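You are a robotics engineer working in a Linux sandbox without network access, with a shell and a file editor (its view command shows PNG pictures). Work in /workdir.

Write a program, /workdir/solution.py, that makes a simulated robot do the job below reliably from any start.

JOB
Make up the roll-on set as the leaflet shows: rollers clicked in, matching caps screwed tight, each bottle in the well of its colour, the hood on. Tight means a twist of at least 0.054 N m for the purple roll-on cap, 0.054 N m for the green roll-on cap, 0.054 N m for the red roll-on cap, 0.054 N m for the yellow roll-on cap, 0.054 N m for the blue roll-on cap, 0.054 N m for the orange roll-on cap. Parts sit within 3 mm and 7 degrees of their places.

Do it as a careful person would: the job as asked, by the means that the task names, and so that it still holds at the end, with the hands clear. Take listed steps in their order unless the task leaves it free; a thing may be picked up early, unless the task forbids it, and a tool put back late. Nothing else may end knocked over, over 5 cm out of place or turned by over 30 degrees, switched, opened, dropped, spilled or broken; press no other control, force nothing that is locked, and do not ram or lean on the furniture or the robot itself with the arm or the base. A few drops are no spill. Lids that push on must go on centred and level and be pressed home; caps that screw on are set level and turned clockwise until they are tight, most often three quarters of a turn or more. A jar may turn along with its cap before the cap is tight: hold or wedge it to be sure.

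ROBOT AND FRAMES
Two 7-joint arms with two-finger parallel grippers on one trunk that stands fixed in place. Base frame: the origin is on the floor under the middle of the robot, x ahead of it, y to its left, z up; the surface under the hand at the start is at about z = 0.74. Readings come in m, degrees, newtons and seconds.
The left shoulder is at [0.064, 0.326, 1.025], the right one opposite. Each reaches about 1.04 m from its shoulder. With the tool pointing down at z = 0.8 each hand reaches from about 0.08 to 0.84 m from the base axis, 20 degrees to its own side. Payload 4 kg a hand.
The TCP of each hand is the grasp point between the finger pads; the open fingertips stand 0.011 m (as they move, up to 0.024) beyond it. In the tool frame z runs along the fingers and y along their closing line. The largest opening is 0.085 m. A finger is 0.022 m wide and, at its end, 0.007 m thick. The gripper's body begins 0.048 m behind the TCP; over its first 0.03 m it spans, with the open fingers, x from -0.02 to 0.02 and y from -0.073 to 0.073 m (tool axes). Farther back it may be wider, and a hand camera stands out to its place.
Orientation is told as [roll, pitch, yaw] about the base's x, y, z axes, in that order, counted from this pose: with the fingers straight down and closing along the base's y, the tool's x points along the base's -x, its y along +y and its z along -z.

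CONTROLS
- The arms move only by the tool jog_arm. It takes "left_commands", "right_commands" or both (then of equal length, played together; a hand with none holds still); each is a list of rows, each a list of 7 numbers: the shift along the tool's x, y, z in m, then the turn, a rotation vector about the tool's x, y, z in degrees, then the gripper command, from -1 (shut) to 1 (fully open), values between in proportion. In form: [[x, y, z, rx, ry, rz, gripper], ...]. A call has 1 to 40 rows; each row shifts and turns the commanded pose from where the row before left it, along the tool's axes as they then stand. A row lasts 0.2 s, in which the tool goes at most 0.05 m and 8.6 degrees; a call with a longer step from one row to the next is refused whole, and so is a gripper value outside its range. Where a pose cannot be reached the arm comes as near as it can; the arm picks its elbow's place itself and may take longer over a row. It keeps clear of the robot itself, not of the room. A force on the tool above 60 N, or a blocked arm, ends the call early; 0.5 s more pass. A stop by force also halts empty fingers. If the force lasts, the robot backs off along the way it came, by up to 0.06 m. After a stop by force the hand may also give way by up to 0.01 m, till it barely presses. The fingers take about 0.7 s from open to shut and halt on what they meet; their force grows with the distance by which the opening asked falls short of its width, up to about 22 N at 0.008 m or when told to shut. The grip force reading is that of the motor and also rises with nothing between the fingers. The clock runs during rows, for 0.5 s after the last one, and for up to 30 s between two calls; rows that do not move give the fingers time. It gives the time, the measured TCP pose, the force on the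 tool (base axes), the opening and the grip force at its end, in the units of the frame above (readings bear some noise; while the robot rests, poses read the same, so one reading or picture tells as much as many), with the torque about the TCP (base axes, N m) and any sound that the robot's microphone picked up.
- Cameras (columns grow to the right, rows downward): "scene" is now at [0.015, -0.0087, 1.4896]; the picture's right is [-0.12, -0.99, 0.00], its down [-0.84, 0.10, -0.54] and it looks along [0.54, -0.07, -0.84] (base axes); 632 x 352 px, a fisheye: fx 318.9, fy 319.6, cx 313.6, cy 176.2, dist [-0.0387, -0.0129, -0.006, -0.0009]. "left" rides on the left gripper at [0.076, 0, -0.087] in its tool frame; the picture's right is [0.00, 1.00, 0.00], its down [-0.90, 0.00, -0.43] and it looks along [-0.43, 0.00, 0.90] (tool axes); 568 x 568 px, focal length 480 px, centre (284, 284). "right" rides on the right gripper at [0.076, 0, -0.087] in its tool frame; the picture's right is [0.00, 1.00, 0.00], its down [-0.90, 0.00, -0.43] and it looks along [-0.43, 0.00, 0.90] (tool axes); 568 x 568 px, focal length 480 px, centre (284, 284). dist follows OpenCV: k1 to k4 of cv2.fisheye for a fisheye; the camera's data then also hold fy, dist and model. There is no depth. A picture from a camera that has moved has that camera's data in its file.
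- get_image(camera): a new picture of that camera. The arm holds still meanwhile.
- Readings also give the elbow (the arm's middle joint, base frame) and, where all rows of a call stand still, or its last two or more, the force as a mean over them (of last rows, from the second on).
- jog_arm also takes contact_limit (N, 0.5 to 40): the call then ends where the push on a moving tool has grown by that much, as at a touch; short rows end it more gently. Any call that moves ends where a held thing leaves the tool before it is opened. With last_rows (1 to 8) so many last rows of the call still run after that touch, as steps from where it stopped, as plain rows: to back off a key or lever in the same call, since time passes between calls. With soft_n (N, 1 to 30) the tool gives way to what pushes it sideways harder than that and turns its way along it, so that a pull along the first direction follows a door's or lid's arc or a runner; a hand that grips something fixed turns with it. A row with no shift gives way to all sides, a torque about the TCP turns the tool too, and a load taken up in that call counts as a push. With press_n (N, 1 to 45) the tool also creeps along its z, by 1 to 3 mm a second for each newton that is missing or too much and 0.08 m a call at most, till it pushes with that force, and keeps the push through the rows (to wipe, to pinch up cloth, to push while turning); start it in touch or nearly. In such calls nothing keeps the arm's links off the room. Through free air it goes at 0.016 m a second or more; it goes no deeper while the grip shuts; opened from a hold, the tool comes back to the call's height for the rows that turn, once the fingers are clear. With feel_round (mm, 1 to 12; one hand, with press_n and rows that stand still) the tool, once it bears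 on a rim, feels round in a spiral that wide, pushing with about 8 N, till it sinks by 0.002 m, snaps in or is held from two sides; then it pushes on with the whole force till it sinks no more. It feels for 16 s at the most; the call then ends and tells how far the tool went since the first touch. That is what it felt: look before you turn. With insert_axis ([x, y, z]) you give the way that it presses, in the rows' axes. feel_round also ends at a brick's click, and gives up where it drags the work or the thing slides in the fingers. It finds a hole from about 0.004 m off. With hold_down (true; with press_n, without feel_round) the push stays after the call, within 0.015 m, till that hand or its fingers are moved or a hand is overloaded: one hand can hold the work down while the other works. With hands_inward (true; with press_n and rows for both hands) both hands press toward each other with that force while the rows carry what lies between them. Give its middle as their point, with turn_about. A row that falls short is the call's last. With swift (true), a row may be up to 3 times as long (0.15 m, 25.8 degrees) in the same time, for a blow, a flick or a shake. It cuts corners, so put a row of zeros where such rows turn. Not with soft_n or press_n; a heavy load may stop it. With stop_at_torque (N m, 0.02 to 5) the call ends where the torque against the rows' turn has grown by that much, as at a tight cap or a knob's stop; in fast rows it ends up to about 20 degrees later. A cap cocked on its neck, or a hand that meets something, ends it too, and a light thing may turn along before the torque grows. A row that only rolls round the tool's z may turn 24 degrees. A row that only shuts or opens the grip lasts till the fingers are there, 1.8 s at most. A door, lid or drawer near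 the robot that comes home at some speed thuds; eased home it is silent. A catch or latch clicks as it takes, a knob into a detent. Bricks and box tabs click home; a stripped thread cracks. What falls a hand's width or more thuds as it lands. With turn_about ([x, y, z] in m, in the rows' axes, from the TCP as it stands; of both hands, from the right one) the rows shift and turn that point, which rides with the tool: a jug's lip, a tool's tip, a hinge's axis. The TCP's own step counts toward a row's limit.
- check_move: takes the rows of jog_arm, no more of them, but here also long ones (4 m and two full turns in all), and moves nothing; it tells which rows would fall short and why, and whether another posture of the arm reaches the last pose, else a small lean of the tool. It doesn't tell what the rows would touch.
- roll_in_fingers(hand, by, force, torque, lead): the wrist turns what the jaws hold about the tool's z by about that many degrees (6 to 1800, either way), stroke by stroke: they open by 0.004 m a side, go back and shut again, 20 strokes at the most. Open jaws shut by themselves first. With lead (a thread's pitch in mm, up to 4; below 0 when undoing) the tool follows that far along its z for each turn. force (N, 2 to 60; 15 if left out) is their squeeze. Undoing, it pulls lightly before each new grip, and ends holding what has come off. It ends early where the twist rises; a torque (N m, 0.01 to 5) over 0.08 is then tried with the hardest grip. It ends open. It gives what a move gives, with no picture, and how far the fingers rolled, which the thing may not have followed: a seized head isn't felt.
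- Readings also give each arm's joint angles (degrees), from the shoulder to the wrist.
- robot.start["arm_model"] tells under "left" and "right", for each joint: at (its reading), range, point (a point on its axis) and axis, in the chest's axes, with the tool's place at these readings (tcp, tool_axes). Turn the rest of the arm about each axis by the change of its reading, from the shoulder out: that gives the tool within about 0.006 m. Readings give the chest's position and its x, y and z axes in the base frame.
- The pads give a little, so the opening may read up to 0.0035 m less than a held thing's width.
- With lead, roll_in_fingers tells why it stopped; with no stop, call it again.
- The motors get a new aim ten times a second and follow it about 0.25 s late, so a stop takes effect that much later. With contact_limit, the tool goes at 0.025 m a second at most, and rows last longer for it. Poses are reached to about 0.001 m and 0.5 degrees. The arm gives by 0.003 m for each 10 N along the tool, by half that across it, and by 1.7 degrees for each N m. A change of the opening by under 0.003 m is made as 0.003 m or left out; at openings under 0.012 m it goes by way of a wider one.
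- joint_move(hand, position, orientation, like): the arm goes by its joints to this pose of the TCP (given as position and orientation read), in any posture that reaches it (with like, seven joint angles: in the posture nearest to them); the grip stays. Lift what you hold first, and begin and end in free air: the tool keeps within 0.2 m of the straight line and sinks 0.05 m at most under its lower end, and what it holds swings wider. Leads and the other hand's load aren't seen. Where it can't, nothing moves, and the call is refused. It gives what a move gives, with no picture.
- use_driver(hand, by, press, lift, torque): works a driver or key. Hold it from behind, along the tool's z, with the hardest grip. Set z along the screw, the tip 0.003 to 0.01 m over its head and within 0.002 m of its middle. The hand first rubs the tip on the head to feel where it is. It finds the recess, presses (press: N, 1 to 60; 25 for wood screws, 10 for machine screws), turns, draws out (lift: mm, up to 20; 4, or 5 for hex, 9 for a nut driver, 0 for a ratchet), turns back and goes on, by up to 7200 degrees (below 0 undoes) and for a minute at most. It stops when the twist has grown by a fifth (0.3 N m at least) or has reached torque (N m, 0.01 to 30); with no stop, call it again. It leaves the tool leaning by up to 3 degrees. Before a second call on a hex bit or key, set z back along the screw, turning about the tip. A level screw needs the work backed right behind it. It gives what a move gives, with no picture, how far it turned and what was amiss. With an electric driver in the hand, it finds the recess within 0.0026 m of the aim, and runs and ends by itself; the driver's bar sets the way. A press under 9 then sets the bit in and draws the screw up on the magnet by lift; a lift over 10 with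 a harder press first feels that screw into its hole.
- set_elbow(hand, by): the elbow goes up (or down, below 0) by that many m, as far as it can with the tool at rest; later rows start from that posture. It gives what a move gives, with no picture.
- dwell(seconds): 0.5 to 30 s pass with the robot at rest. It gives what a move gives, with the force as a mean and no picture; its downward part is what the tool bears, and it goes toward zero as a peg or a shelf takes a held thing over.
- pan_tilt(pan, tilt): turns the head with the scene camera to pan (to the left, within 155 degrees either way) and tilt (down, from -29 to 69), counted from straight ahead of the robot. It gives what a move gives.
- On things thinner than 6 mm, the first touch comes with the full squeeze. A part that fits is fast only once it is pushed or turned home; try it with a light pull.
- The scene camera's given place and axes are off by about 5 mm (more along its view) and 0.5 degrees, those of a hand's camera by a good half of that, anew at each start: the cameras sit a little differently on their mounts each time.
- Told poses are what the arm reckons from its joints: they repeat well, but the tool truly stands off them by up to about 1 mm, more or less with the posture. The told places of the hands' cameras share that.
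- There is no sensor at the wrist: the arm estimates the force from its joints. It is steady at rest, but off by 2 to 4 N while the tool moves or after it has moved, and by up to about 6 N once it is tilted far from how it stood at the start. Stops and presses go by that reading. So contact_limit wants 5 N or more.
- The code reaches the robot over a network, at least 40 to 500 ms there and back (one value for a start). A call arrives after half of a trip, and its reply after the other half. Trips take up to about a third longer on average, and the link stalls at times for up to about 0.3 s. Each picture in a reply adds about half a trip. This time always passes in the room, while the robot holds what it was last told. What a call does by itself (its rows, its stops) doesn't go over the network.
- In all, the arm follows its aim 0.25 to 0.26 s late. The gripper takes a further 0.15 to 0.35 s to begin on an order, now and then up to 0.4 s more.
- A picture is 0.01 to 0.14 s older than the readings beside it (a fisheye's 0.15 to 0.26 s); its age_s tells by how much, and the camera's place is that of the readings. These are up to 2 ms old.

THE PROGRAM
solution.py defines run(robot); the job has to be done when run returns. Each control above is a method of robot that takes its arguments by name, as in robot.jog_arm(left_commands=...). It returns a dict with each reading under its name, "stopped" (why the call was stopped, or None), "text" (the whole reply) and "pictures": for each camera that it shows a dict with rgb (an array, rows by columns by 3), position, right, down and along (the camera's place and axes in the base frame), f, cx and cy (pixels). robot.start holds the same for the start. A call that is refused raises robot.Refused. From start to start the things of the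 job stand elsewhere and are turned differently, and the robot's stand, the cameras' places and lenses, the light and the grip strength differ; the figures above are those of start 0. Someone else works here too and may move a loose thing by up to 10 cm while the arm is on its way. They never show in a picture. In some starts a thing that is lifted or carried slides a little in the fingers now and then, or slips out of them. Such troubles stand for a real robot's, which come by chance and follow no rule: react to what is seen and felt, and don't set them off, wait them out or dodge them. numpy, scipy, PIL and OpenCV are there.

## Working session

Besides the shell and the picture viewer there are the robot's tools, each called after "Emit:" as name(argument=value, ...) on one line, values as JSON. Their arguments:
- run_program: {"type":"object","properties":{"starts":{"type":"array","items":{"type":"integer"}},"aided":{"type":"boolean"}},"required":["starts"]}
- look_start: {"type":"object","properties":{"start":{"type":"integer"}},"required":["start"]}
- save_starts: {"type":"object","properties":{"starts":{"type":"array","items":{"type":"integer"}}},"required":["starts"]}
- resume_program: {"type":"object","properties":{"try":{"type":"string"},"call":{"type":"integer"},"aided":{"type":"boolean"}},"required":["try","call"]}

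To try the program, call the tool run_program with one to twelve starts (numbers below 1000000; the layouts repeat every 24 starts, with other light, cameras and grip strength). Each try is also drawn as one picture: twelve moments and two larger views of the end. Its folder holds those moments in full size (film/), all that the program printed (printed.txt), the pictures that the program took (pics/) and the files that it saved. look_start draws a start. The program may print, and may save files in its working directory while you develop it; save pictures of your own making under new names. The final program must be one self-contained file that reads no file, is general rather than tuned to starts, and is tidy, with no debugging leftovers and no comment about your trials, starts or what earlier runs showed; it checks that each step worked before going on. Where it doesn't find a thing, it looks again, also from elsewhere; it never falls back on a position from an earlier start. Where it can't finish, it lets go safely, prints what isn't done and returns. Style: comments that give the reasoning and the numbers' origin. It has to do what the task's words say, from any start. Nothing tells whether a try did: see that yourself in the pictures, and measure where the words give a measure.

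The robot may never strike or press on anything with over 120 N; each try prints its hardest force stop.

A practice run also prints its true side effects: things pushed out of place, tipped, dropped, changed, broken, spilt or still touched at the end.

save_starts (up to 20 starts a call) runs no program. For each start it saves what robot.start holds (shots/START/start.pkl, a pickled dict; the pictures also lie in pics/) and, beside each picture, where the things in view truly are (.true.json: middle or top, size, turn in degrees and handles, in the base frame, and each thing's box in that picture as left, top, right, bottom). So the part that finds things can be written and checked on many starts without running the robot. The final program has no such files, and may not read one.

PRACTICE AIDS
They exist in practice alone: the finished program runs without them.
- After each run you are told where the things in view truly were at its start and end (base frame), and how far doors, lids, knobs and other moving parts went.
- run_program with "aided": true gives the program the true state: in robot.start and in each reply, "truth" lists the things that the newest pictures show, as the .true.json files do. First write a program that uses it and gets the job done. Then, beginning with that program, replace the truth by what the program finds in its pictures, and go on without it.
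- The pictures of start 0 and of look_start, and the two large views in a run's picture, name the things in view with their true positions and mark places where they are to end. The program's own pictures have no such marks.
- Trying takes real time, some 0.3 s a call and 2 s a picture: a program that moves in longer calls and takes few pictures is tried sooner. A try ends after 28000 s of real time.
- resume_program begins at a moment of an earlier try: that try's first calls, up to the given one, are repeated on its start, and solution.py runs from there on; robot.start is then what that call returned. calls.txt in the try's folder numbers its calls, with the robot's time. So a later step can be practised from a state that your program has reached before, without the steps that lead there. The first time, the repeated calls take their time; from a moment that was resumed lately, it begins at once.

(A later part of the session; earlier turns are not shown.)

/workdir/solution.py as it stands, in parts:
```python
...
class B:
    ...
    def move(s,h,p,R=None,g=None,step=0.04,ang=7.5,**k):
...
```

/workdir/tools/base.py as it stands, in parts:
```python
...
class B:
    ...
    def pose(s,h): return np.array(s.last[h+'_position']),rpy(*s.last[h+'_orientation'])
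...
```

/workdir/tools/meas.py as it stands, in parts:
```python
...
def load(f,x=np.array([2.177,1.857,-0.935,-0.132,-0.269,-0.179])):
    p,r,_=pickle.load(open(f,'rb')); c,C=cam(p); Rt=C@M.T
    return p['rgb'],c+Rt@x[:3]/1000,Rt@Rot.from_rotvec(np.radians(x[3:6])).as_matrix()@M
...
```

View /tmp/m.png

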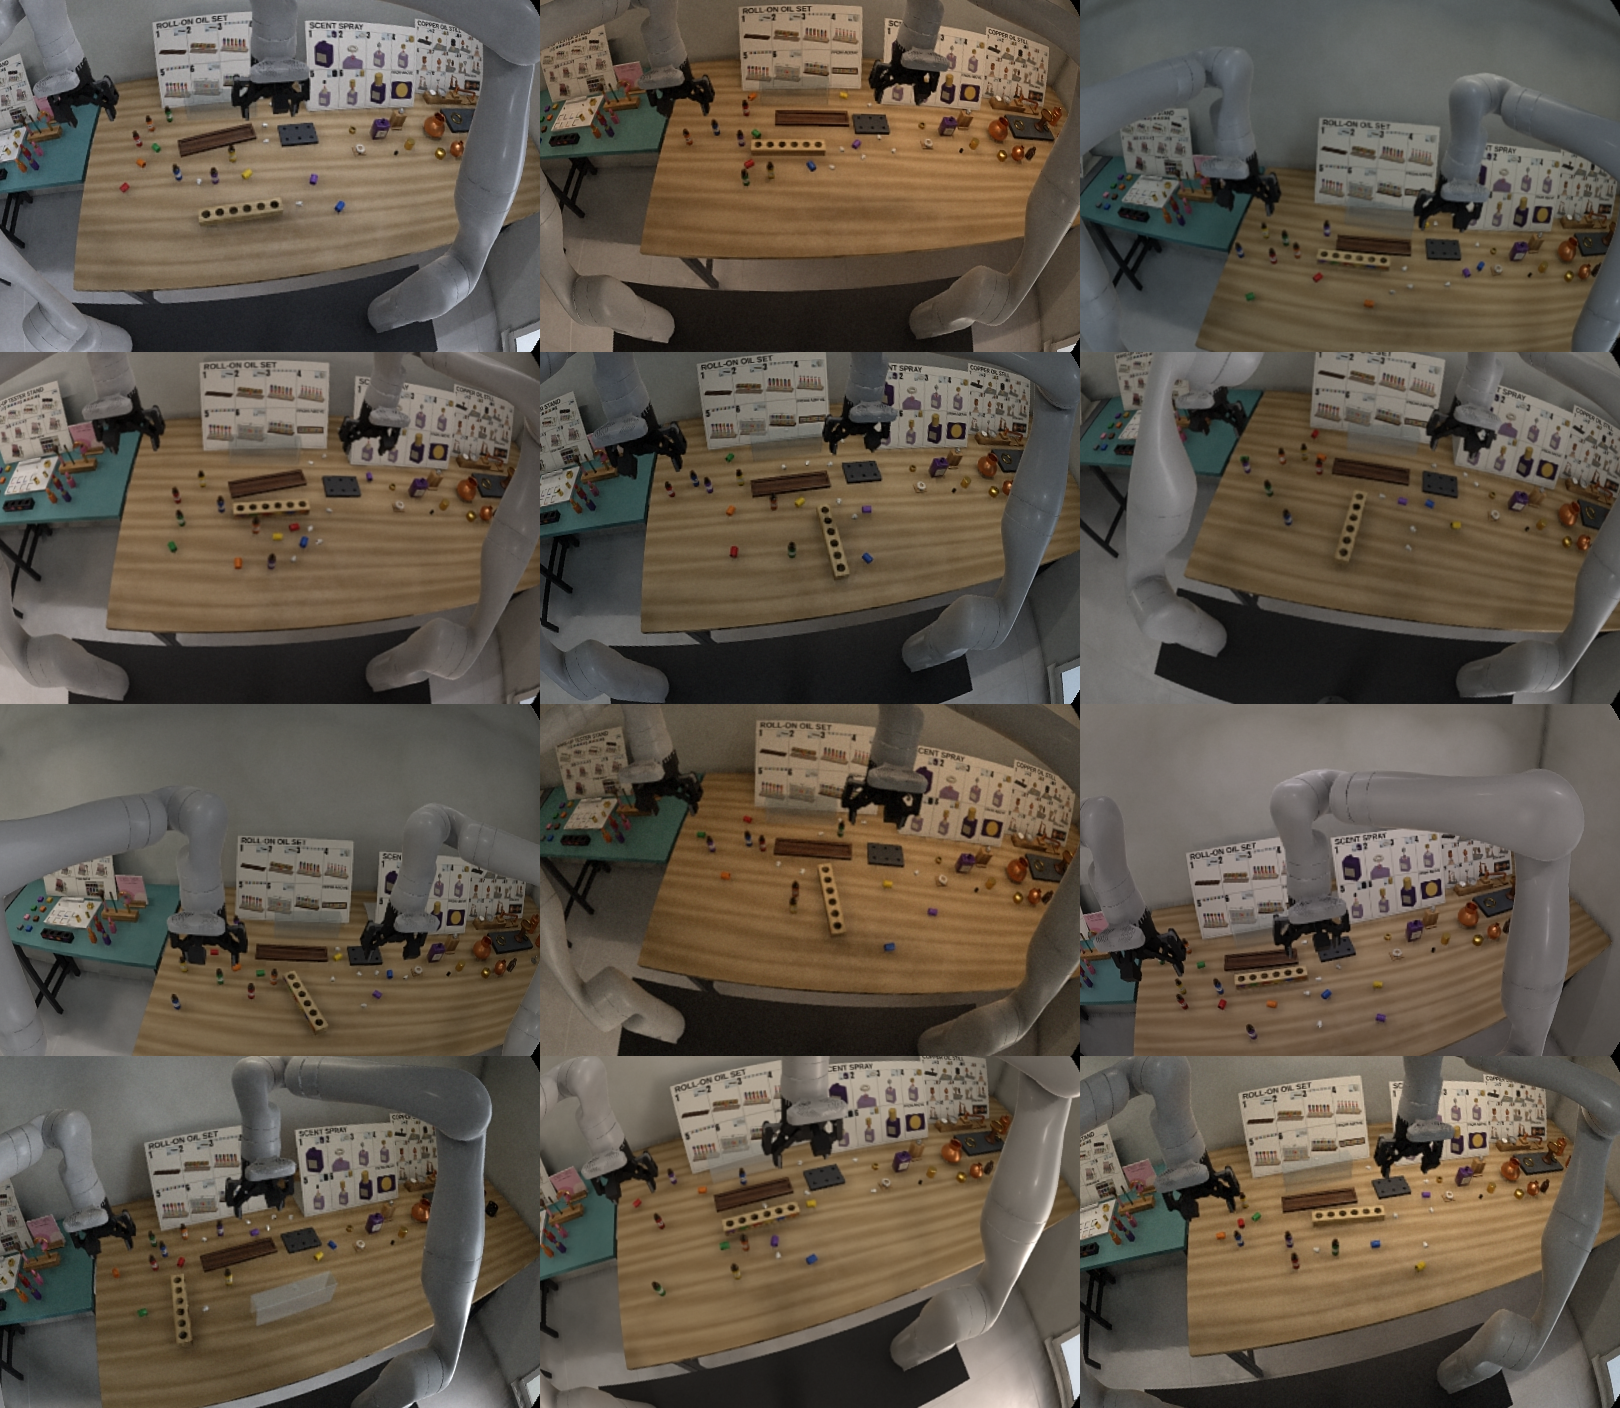

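```bash
cd /workdir; df -h . | tail -1; du -sh runs; ls runs/014_start0/pics | head; mkdir -p src; cat > src/00_head.py <<'E'
"""Makes up the roll-on set in the leaflet's order: block, bottles, rollers, caps, hood.

Lengths are in m and angles in degrees. The sizes of the kit's parts were measured in
pictures and between the fingers; their places are always found with the hand cameras.
"""
import itertools
import math

import cv2
import numpy as np
from scipy import ndimage
from scipy.optimize import least_squares
from scipy.spatial.transform import Rotation

TABLE = 0.74
UP = np.array([0.0, 0.0, 1.0])

# Length, width and height of the kit's three boxes. The hood's height is without its knob.
PLINTH = (0.236, 0.060, 0.014)
BLOCK = (0.216, 0.038, 0.030)
HOOD = (0.224, 0.046, 0.094)
RECESS_DEPTH = 0.007
KNOB_RADIUS, KNOB_HEIGHT = 0.009, 0.014
WELL_STEPS = (np.arange(6) - 2.5) * 0.035
WELL_RADIUS, WELL_DEPTH = 0.0115, 0.020

# Heights in the made-up set.
BLOCK_SEAT = TABLE + PLINTH[2] - RECESS_DEPTH
BLOCK_TOP = BLOCK_SEAT + BLOCK[2]
BOTTLE_SEAT = BLOCK_TOP - WELL_DEPTH
BOTTLE_HEIGHT = 0.062
NECK_TOP = BOTTLE_SEAT + BOTTLE_HEIGHT
HOOD_SEAT = TABLE + PLINTH[2]

COLOURS = ("purple", "green", "red", "yellow", "blue", "orange")


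class Trouble(Exception):
    """A step did not work; the message says how."""


E
cat > src/10_geometry.py <<'E'
# ---------------------------------------------------------------- geometry

def turn(axis, degrees):
    return Rotation.from_euler(axis, degrees, degrees=True).as_matrix()


def wrap(degrees):
    return (degrees + 180) % 360 - 180


def level_way(heading):
    return np.array([math.cos(math.radians(heading)), math.sin(math.radians(heading)), 0.0])


def heading_of(vector):
    return math.degrees(math.atan2(vector[1], vector[0]))


class Pose:
    """A place and three axes (the columns of R)."""

    def __init__(self, p, R=np.eye(3)):
        self.p = np.array(p, float)
        self.R = R

    def __matmul__(self, other):
        return Pose(self.p + self.R @ other.p, self.R @ other.R)

    def __add__(self, shift):
        return Pose(self.p + shift, self.R)

    def inverse(self):
        return Pose(-self.R.T @ self.p, self.R.T)

    def apply(self, points):
        return points @ self.R.T + self.p

    @property
    def yaw(self):
        return heading_of(self.R[:, 0])


def standing(x, y, z, yaw=0.0):
    return Pose([x, y, z], turn("z", yaw))


def lying(x, y, z, heading):
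    """A round part on its side; its own z, which is up in the set, points along the heading."""
    return Pose([x, y, z], turn("z", heading) @ turn("y", 90))


def tool_axes(heading, tilt=0.0, roll=0.0):
    """Tilt 0 points down with the camera toward the heading; tilt 90 is level with the camera on top."""
    return turn("z", heading) @ turn("y", -tilt) @ np.diag([1.0, -1, -1]) @ turn("x", roll)


# The robot counts its angles from this pose of the tool.
TOOL_ZERO = np.diag([-1.0, 1, -1])


def axes_from_angles(angles):
    return turn("xyz", angles) @ TOOL_ZERO


def angles_from_axes(R):
    """Roll, pitch and yaw; roll is worked out last, so a level tool (pitch 90) is no special case."""
    M = R @ TOOL_ZERO
    yaw = heading_of(M[:, 0])
    pitch = math.degrees(math.atan2(-M[2, 0], math.hypot(M[0, 0], M[1, 0])))
    rest = (turn("z", yaw) @ turn("y", pitch)).T @ M
    return [math.degrees(math.atan2(rest[2, 1], rest[1, 1])), pitch, yaw]


def ring(radius, height=0.0, count=32):
    a = np.linspace(0, 2 * np.pi, count, endpoint=False)
    return np.c_[radius * np.cos(a), radius * np.sin(a), np.full(count, height)]


def lathe(*profile):
    """Points on a round solid, from (height, radius) pairs in mm."""
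    return np.vstack([ring(r / 1000, h / 1000) for h, r in profile])


def lattice(xs, ys, zs, pitch):
    """Points that fill a box, its corners included."""
    ticks = [np.linspace(a, b, int(math.ceil(abs(b - a) / pitch)) + 1) for a, b in (xs, ys, zs)]
    return np.array(list(itertools.product(*ticks)))


def box_points(size, pitch=1.0):
    return lattice((-size[0] / 2, size[0] / 2), (-size[1] / 2, size[1] / 2), (0, size[2]), pitch)


class Chain:
    """An arm as shoulder, elbow and wrist. That is within a centimetre of the real one:
    enough to choose postures and to check paths."""

    def __init__(self, start, name):
        model = start["arm_model"][name]
        point, axis, tcp = np.array(model["point"]), np.array(model["axis"]), np.array(model["tcp"])
        self.shoulder = np.array(start["chest position"]) + [point[0, 0], point[0, 1], point[1, 2]]
        links = np.array([UP, point[3] - point[1], point[5] - point[3], tcp - point[5]])
        self.upper, self.fore, self.hand = np.linalg.norm(links[1:], axis=1)
        self.sign = np.ones(7)
        self.sign[::2] = np.sign((links * axis[::2]).sum(1))
        self.limit = np.array(model["range"])[:, 1]
        # 3 mm short of straight leaves the elbow bent by 10 degrees.
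        self.reach = self.upper + self.fore - 0.003

    def forward(self, joints):
        """Elbows, wrists, TCPs and tool axes for rows of joint angles."""
        a = np.atleast_2d(joints) * self.sign
        first = turn("ZY", a[:, :2])
        second = first @ turn("ZY", a[:, 2:4])
        third = second @ turn("ZYZ", a[:, 4:])
        elbow = self.shoulder + self.upper * first[:, :, 2]
        wrist = elbow + self.fore * second[:, :, 2]
        return elbow, wrist, wrist + self.hand * third[:, :, 2], third * [-1, -1, 1]

    def stretch(self, pose):
        return np.linalg.norm(pose.p - self.hand * pose.R[:, 2] - self.shoulder)

    def postures(self, pose):
        """All joint angles within range that give the pose, with the elbow above the arm's line."""
        span = self.stretch(pose)
        if not 0.27 < span < self.reach:
            return np.zeros((0, 7))
        wrist = pose.p - self.hand * pose.R[:, 2]
        line = (wrist - self.shoulder) / span
        rise = UP - line * line[2]
        rise /= np.linalg.norm(rise)
        foot = (self.upper ** 2 - self.fore ** 2 + span ** 2) / (2 * span)
        swivel = np.radians(np.arange(-60, 61, 2.0))[:, None]
        elbow = self.shoulder + foot * line + math.sqrt(self.upper ** 2 - foot ** 2) * (
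            np.cos(swivel) * rise + np.sin(swivel) * np.cross(line, rise))
        upper, fore = (elbow - self.shoulder) / self.upper, (wrist - elbow) / self.fore
        hinge = np.cross(upper, fore)
        hinge /= np.linalg.norm(hinge, axis=1)[:, None]
        a1 = np.arctan2(upper[:, 1], upper[:, 0])
        across = np.c_[-np.sin(a1), np.cos(a1), 0 * a1]
        a3 = np.arctan2((np.cross(across, hinge) * upper).sum(1), (across * hinge).sum(1))
        arm = np.c_[a1, np.arccos(upper[:, 2]), a3, np.arccos((upper * fore).sum(1))]
        M = np.stack([np.cross(hinge, fore), hinge, fore], 1) @ (pose.R * [-1, -1, 1])
        hand = np.c_[np.arctan2(M[:, 1, 2], M[:, 0, 2]), np.arccos(np.clip(M[:, 2, 2], -1, 1)),
                     np.arctan2(M[:, 2, 1], -M[:, 2, 0])]
        flipped = hand * [1, -1, 1] + [np.pi, 0, np.pi]
        joints = wrap(np.degrees(np.r_[np.c_[arm, hand], np.c_[arm, flipped]]) * self.sign)
        return joints[(abs(joints) < self.limit - 4).all(1)]

    def strain(self, joints):
        """How awkward postures are: elbow swung out, forearm twisted, joints near their ends."""
        near_end = np.maximum(0, 18 - (self.limit - abs(joints)))
        return ((joints[..., 2] / 50) ** 2 + (joints[..., 4] / 80) ** 2 + (near_end ** 2).sum(-1) / 50
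                + np.maximum(0, 25 - joints[..., 3]) ** 2 / 100)

    def posture(self, pose, near=None):
        """The easiest posture for the pose, or the one nearest to given angles; None if there is none."""
        joints = self.postures(pose)
        if not len(joints):
            return None
        cost = self.strain(joints) if near is None else ((joints - near) ** 2).sum(1)
        return joints[cost.argmin()]

    def within_reach(self, pose):
        """The pose, leaned toward the shoulder about the TCP as far as the reach asks for."""
        axis = np.cross(pose.R[:, 2], pose.p - self.shoulder)
        axis /= np.linalg.norm(axis)
        for lean in range(60):
            leaned = Pose(pose.p, Rotation.from_rotvec(axis * lean, degrees=True).as_matrix() @ pose.R)
            if self.stretch(leaned) < self.reach - 0.002:
                break
        return leaned


def tip_length(opening):
    """How far the fingertips stand beyond the TCP: they swing on 57 mm links."""
    return 0.0103 + math.sqrt(0.0571 ** 2 - (opening / 2 - 0.0049) ** 2) - 0.043


def finger_boxes(opening):
    """(x, y, z) ranges, in tool axes, of the tip, root and links of both fingers."""
    tip, half = tip_length(opening), opening / 2
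    boxes = [((-0.011, 0.011), (half, half + 0.008), (tip - 0.018, tip)),
             ((-0.0125, 0.0125), (half, half + 0.014), (tip - 0.04, tip - 0.018)),
             ((-0.019, 0.019), (half, half + 0.032), (tip - 0.065, tip - 0.04)),
             ((-0.02, 0.02), (0.0, max(0.064, half + 0.032)), (-0.09, -0.05))]
    return boxes + [(x, (-y[1], -y[0]), z) for x, y, z in boxes]


def hand_points(opening):
    """The hand from fingertips to wrist joint, with the camera's housing."""
    fingers = [lattice(*box, 0.008 if box[2][1] > -0.005 else 0.016) for box in finger_boxes(opening)]
    body = [ring(0.04 if z > -0.14 else 0.047, z, 12) for z in np.arange(-0.085, -0.35, -0.03)]
    camera = lattice((0.045, 0.095), (-0.047, 0.047), (-0.12, -0.075), 0.025)
    return np.vstack(fingers + body + [camera])


E
python3 - <<'E'
import pickle,time
exec(open('/workdir/src/00_head.py').read()+open('/workdir/src/10_geometry.py').read())
np.set_printoptions(precision=3,suppress=True,linewidth=170)
st=pickle.load(open('/workdir/shots/0/start.pkl','rb'))
for h in ('left','right'):
    c=Chain(st,h); print(c.shoulder,c.upper,c.fore,c.hand,c.sign,c.limit)
    q=np.array(st[h+'_joint angles']); e,w,t,R=c.forward(q); print(t,st[h+'_position'],e,st[h+'_elbow'],angles_from_axes(R[0]))
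    P=Pose([0.6,0,0.8],tool_axes(20,90)); t0=time.time(); q=c.posture(P); print(q,time.time()-t0,c.forward(q)[2:], abs(axes_from_angles(angles_from_axes(P.R))-P.R).max())
    print(c.within_reach(Pose([0.85,0,0.8],tool_axes(20,0))).R[:,2])
print(hand_points(0.03).shape)
E
```

```text
/dev/vda        252G  1.7G   80G   2% /
242M	runs
000_left.json
000_left.png
000_right.json
000_right.png
000_scene.json
000_scene.png
005_right.json
005_right.png
008_right.json
008_right.png
[0.06  0.33  1.025] 0.42079426089242233 0.3144956120520603 0.3095002584813137 [-1.  1.  1.  1.  1.  1.  1.] [175. 126. 175. 145. 175. 117. 175.]
[[0.468 0.289 1.056]] [0.4676, 0.2756, 1.0657] [[0.276 0.534 1.322]] [0.2799, 0.5229, 1.3269] [-0.037453219130283336, 0.07644102277917994, 0.058905108783801056]
[ 51.118  80.606 -14.774  84.261 -70.065 -99.051  19.156] 0.0012590885162353516 (array([[0.6, 0. , 0.8]]), array([[[-0.   ,  0.342,  0.94 ],
        [-0.   , -0.94 ,  0.342],
        [ 1.   , -0.   ,  0.   ]]])) 5.551115123125783e-17
[ 0.39  -0.163 -0.906]
[ 0.06  -0.33   1.025] 0.4207342510421513 0.31445721489576284 0.3095000646203487 [ 1.  1. -1.  1. -1.  1. -1.] [175. 126. 175. 145. 175. 117. 175.]
[[ 0.457 -0.087  1.034]] [0.451, -0.0886, 1.0372] [[ 0.228 -0.293  1.409]] [0.226, -0.299, 1.41] [-0.03487095302348813, -0.0004955912457752578, 0.08865699653311711]
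[ 49.144  79.57    8.432 115.325 -27.688 -99.294 -14.183] 0.0008978843688964844 (array([[ 0.6, -0. ,  0.8]]), array([[[ 0.   ,  0.342,  0.94 ],
        [ 0.   , -0.94 ,  0.342],
        [ 1.   ,  0.   , -0.   ]]])) 5.551115123125783e-17
[ 0.39   0.163 -0.906]
(569, 3)
```

```bash
cd /workdir; cat > src/20_room.py <<'E'
# ---------------------------------------------------------------- what stands on the table

# Round parts: radius, and the ends along their own z. A bottle's origin is its bottom,
# a roller's the shoulder that seats on the neck, a cap's its open end.
ROUND = {"bottle": (0.010, 0.0, BOTTLE_HEIGHT), "roller": (0.00665, -0.007, 0.012), "cap": (0.0098, 0.0, 0.025)}
BOXES = {"plinth": PLINTH, "block": BLOCK, "hood": HOOD}


class Thing:
    """A part of the set. A box has its origin in the middle of its bottom and x along its length."""

    def __init__(self, kind, pose, colour=None):
        self.kind, self.pose, self.colour = kind, pose, colour
        self.fitted = False

    def __str__(self):
        return f"{self.colour} {self.kind}" if self.colour else self.kind

    @property
    def middle(self):
        low, high = ROUND[self.kind][1:] if self.kind in ROUND else (0, BOXES[self.kind][2])
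        return self.pose.p + self.pose.R[:, 2] * (low + high) / 2

    @property
    def lies(self):
        return abs(self.pose.R[2, 2]) < 0.5

    def points(self):
        """Its skin, in its own axes."""
        if self.kind in BOXES:
            return box_points(BOXES[self.kind], 0.03)
        radius, low, high = ROUND[self.kind]
        return np.vstack([ring(radius, z, 8) for z in np.linspace(low, high, 4)])

    def distance(self, points):
        own = self.pose.inverse().apply(points)
        if self.kind in ROUND:
            radius, low, high = ROUND[self.kind]
            out = np.c_[np.hypot(own[:, 0], own[:, 1]) - radius, np.maximum(low - own[:, 2], own[:, 2] - high)]
        else:
            half = np.array(BOXES[self.kind]) / 2
            out = abs(own - half * UP) - half
        gap = np.linalg.norm(np.maximum(out, 0), axis=1) + np.minimum(out.max(1), 0)
        if self.kind == "hood":
            knob = np.linalg.norm(own - UP * (HOOD[2] + KNOB_HEIGHT / 2), axis=1) - KNOB_HEIGHT * 0.8
            gap = np.minimum(gap, knob)
        return gap


# The part of the table that is searched and mapped: x range, y range.
AREA = ((0.22, 0.96), (-0.66, 0.54))
VOXEL = 0.005


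class Room:
    """The set's parts, and the distance to everything else: leaflets, holders, other kits."""

    def __init__(self):
        self.things = []
        self.foreign = None

    def all(self, kind, colour=None):
        return [t for t in self.things if t.kind == kind and colour in (None, t.colour)]

    def one(self, kind, colour=None):
        return next(iter(self.all(kind, colour)), None)

    def set_heights(self, heights):
        """Takes a map of the foreign things' heights over the table, one cell a voxel."""
        filled = heights[:, :, None] > (np.arange(80) + 0.5) * VOXEL
        self.foreign = ndimage.distance_transform_edt(~filled).astype(np.float32) * VOXEL - VOXEL / 2

    def clearance(self, points, skip=()):
        """The least distance from the points to anything but the table top and the things skipped."""
        least = 0.2
        if self.foreign is not None:
            cells = (points - [AREA[0][0], AREA[1][0], TABLE + VOXEL / 2]) / VOXEL
            least = min(least, ndimage.map_coordinates(self.foreign, cells.T, order=1, mode="nearest").min())
        low = points[points[:, 2] < TABLE + 0.2]
        for thing in self.things:
            if thing not in skip and len(low):
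                least = min(least, thing.distance(low).min())
        return least


E
cat > src/40_arm.py <<'E'
# ---------------------------------------------------------------- the arms

FULL_OPENING = 0.085
# Room that a travelling hand leaves around itself: the arm's simple model is off by up to 16 mm.
TRAVEL_ROOM = 0.025


class Dropped(Trouble):
    """The thing in the fingers has left them."""


class Link:
    """The robot, and its latest readings."""

    def __init__(self, robot):
        self.robot = robot
        self.readings = robot.start

    def call(self, control, **arguments):
        try:
            reply = getattr(self.robot, control)(**arguments)
        except self.robot.Refused as refusal:
            raise Trouble(f"{control} was refused: {refusal}")
        if "left_position" in reply:
            self.readings = reply
        return reply


class Arm:
    def __init__(self, link, room, name):
        self.link, self.room, self.name = link, room, name
        self.side = 1 if name == "left" else -1
        self.chain = Chain(link.robot.start, name)
        self.order = self.width
        self.load = None
        self.grasp = None
        self.held_width = 0.0
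        picture = link.robot.start["pictures"][name]
        told = Pose(picture["position"], np.array([picture["right"], picture["down"], picture["along"]]).T)
        mount = self.pose.inverse() @ told
        self.camera = Camera(Pose(mount.p, Rotation.from_matrix(mount.R).as_matrix()), picture)

    def reading(self, name):
        return np.array(self.link.readings[f"{self.name}_{name}"], float)

    @property
    def pose(self):
        return Pose(self.reading("position"), axes_from_angles(self.reading("orientation")))

    @property
    def joints(self):
        return self.reading("joint angles")

    @property
    def width(self):
        return float(self.reading("width"))

    def look(self):
        picture = self.link.call("get_image", camera=self.name)["pictures"][self.name]
        load = self.grasp.apply(self.load.points()) if self.load and self.load.kind != "hood" else None
        return View(picture["rgb"], self.camera, self.pose, self.width, load)

    def run_rows(self, rows, **options):
        grip = min(1.0, 2 * self.order / FULL_OPENING - 1)
        rows = [[float(v) for v in row] + [grip] for row in rows]
        for first in range(0, len(rows), 40):
            reply = self.link.call("jog_arm", **{self.name + "_commands": rows[first:first + 40]}, **options)
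            self.check_load()
            if reply["stopped"]:
                break
        return reply

    def check_load(self):
        if self.load and self.width < self.held_width - 0.004:
            thing, self.load = self.load, None
            thing.pose = self.pose @ self.grasp
            raise Dropped(f"the {thing} slipped out of the fingers")

    def open(self, width):
        self.load = None
        self.order = width
        self.run_rows([[0] * 6])

    def shut(self):
        self.order = 0.0
        self.run_rows([[0] * 6])

    def jog(self, goal, step=0.03, **options):
        """A straight move. It is counted from the measured pose, so each one takes out the last one's error.
        The row at rest on its end makes the readings fit a picture taken after it."""
        here = self.pose
        shift = here.R.T @ (goal.p - here.p)
        spin = Rotation.from_matrix(here.R.T @ goal.R).as_rotvec(degrees=True)
        count = max(1, math.ceil(max(np.linalg.norm(shift) / step, np.linalg.norm(spin) / 6)))
        rows = [[*Rotation.from_rotvec(-spin * i / count, degrees=True).apply(shift / count), *spin / count]
                for i in range(count)]
        return self.run_rows(rows + [[0] * 6], **options)

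    def shift(self, by, **options):
        return self.jog(self.pose + by, **options)

    def creep(self, goal, way=-UP):
        """Arrives within about 0.4 mm: the joints stick by 1 mm, but alike in short steps along one way."""
        for short in (0.004, 0.002, 0.0):
            self.jog(goal + -short * way)

    def skin(self):
        points = hand_points(self.width)
        return np.vstack([points, self.grasp.apply(self.load.points())]) if self.load else points

    def leg_is_clear(self, first, last, skin):
        """Whether turning all joints evenly from one posture to another keeps clear and near the straight line."""
        share = np.linspace(0, 1, int(abs(last - first).max() / 3) + 2)[:, None]
        elbow, wrist, tcp, axes = self.chain.forward(first + share * (last - first))
        off_line = tcp - (tcp[0] + share * (tcp[-1] - tcp[0]))
        if np.linalg.norm(off_line, axis=1).max() > 0.12 or tcp[:, 2].min() < min(tcp[0, 2], tcp[-1, 2]) - 0.03:
            return False
        points = (skin @ axes.transpose(0, 2, 1) + tcp[:, None]).reshape(-1, 3)
        return min(points[:, 2].min() - TABLE, self.room.clearance(points, [self.load])) > TRAVEL_ROOM

    def route(self, start, goal, height):
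        """Poses and postures from above the start to above the goal, or None if the way is not clear."""
        ends = [self.chain.within_reach(pose + UP * max(0, height - pose.p[2])) for pose in (start, goal)]
        easy = self.chain.posture(goal)
        first, last = self.chain.posture(ends[0], self.joints), self.chain.posture(ends[1], easy)
        if first is None or last is None:
            return None
        skin = self.skin()
        for count in (1, 2, 3, 5):
            stations = [(ends[0], first)]
            for share in np.arange(1, count + 1) / count:
                pose, joints = ends[1], last
                if share < 1:
                    # Turn as the joints would, but keep the TCP on the straight line.
                    between = first + share * (last - first)
                    pose = self.chain.within_reach(
                        Pose(ends[0].p + share * (ends[1].p - ends[0].p), self.chain.forward(between)[3][0]))
                    joints = self.chain.posture(pose, between)
                if joints is None or not self.leg_is_clear(stations[-1][1], joints, skin):
                    break
                stations.append((pose, joints))
            else:
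                return stations
        return None

    def travel(self, goal):
        """Up, across and down. As low as is clear, so that a part which slips has not far to fall."""
        start = self.pose
        for height in TABLE + np.array([0.08, 0.11, 0.14, 0.17, 0.2, 0.24, 0.28, 0.34]):
            stations = self.route(start, goal, height)
            if stations:
                break
        else:
            raise Trouble(f"no clear way for the {self.name} hand")
        if height > start.p[2] + 0.002:
            self.jog(stations[0][0])
        for pose, joints in stations[1:]:
            self.link.call("joint_move", hand=self.name, position=[float(v) for v in pose.p],
                           orientation=angles_from_axes(pose.R), like=[float(v) for v in joints])
            self.check_load()
        self.jog(goal)
        if np.linalg.norm(self.pose.p - goal.p) > 0.008:
            raise Trouble(f"the {self.name} hand did not arrive")

    def park(self):
        """High up on its own side, out of the other arm's way and out of its pictures."""
        rest = Pose([0.33, self.side * 0.47, TABLE + 0.3], tool_axes(self.side * 20, 15))
        if np.linalg.norm(self.pose.p - rest.p) > 0.02:
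            self.travel(rest)


E
cat > src/30_vision.py <<'E'
# ---------------------------------------------------------------- pictures

class Camera:
    """A hand camera: its lens, and its place on the hand, which calibration sets right."""

    def __init__(self, mount, picture):
        self.mount = mount
        self.focal = picture["f"]
        # The told centre counts from a pixel's corner, OpenCV from its middle.
        self.centre = np.array([picture["cx"], picture["cy"]]) - 0.5


class View:
    def __init__(self, rgb, camera, tool, opening, load=None):
        self.rgb, self.camera, self.tool = rgb, camera, tool


E
cat > tools/dev.py <<'E'


# ======================= development wrapper (never part of the final file)
import pickle as _pk, time as _tm, traceback as _tb
_run = run
class _Rec:
    def __init__(s, robot):
        s._r = robot; s.Refused = robot.Refused; s.start = robot.start; s.n = 0; s.log = open('log.pkl', 'wb'); s.truth = {}
        _pk.dump(('start', {}, robot.start), s.log)
    def __getattr__(s, name):
        def f(**k):
            s.n += 1
            try: r = getattr(s._r, name)(**k)
            except s.Refused as e:
                _pk.dump((name, k, str(e)), s.log); raise
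            _pk.dump((name, k, r), s.log); s.log.flush()
            if r.get('stopped') or 'heard' in r['text']: print('   [%d %s t=%s] %s %s' % (s.n, name, r.get('t'), (r.get('stopped') or '')[:110], [l for l in r['text'].split('\n') if 'heard' in l]))
            return r
        return f
def run(robot):
    global REC
    REC = _Rec(robot)
    try: _run(REC)
    except Exception: print(_tb.format_exc())
E
cat > tools/collect.py <<'E'
def run(robot):
    link=Link(robot); room=Room(); arms={n:Arm(link,room,n) for n in ('left','right')}
    for a in arms.values(): a.park()
    for a in arms.values():
        ys=[0.38,0.24,0.10] if a.side>0 else [-0.04,-0.18,-0.32,-0.46]
        spots=[(0.42,y) for y in ys]+[(0.66,y) for y in ys[::-1]]
        if a.side<0: spots=[(0.42,y) for y in ys[::-1]]+[(0.66,y) for y in ys]
        for x,y in spots:
            R=tool_axes(0,25.5 if x<0.5 else 29); a.travel(Pose(np.array([x,y,TABLE+0.37])-R@a.camera.mount.p,R)); a.look()
        a.park()
E
cat src/[0-4]*.py tools/collect.py tools/dev.py > solution.py
```

```text
(no output)
```

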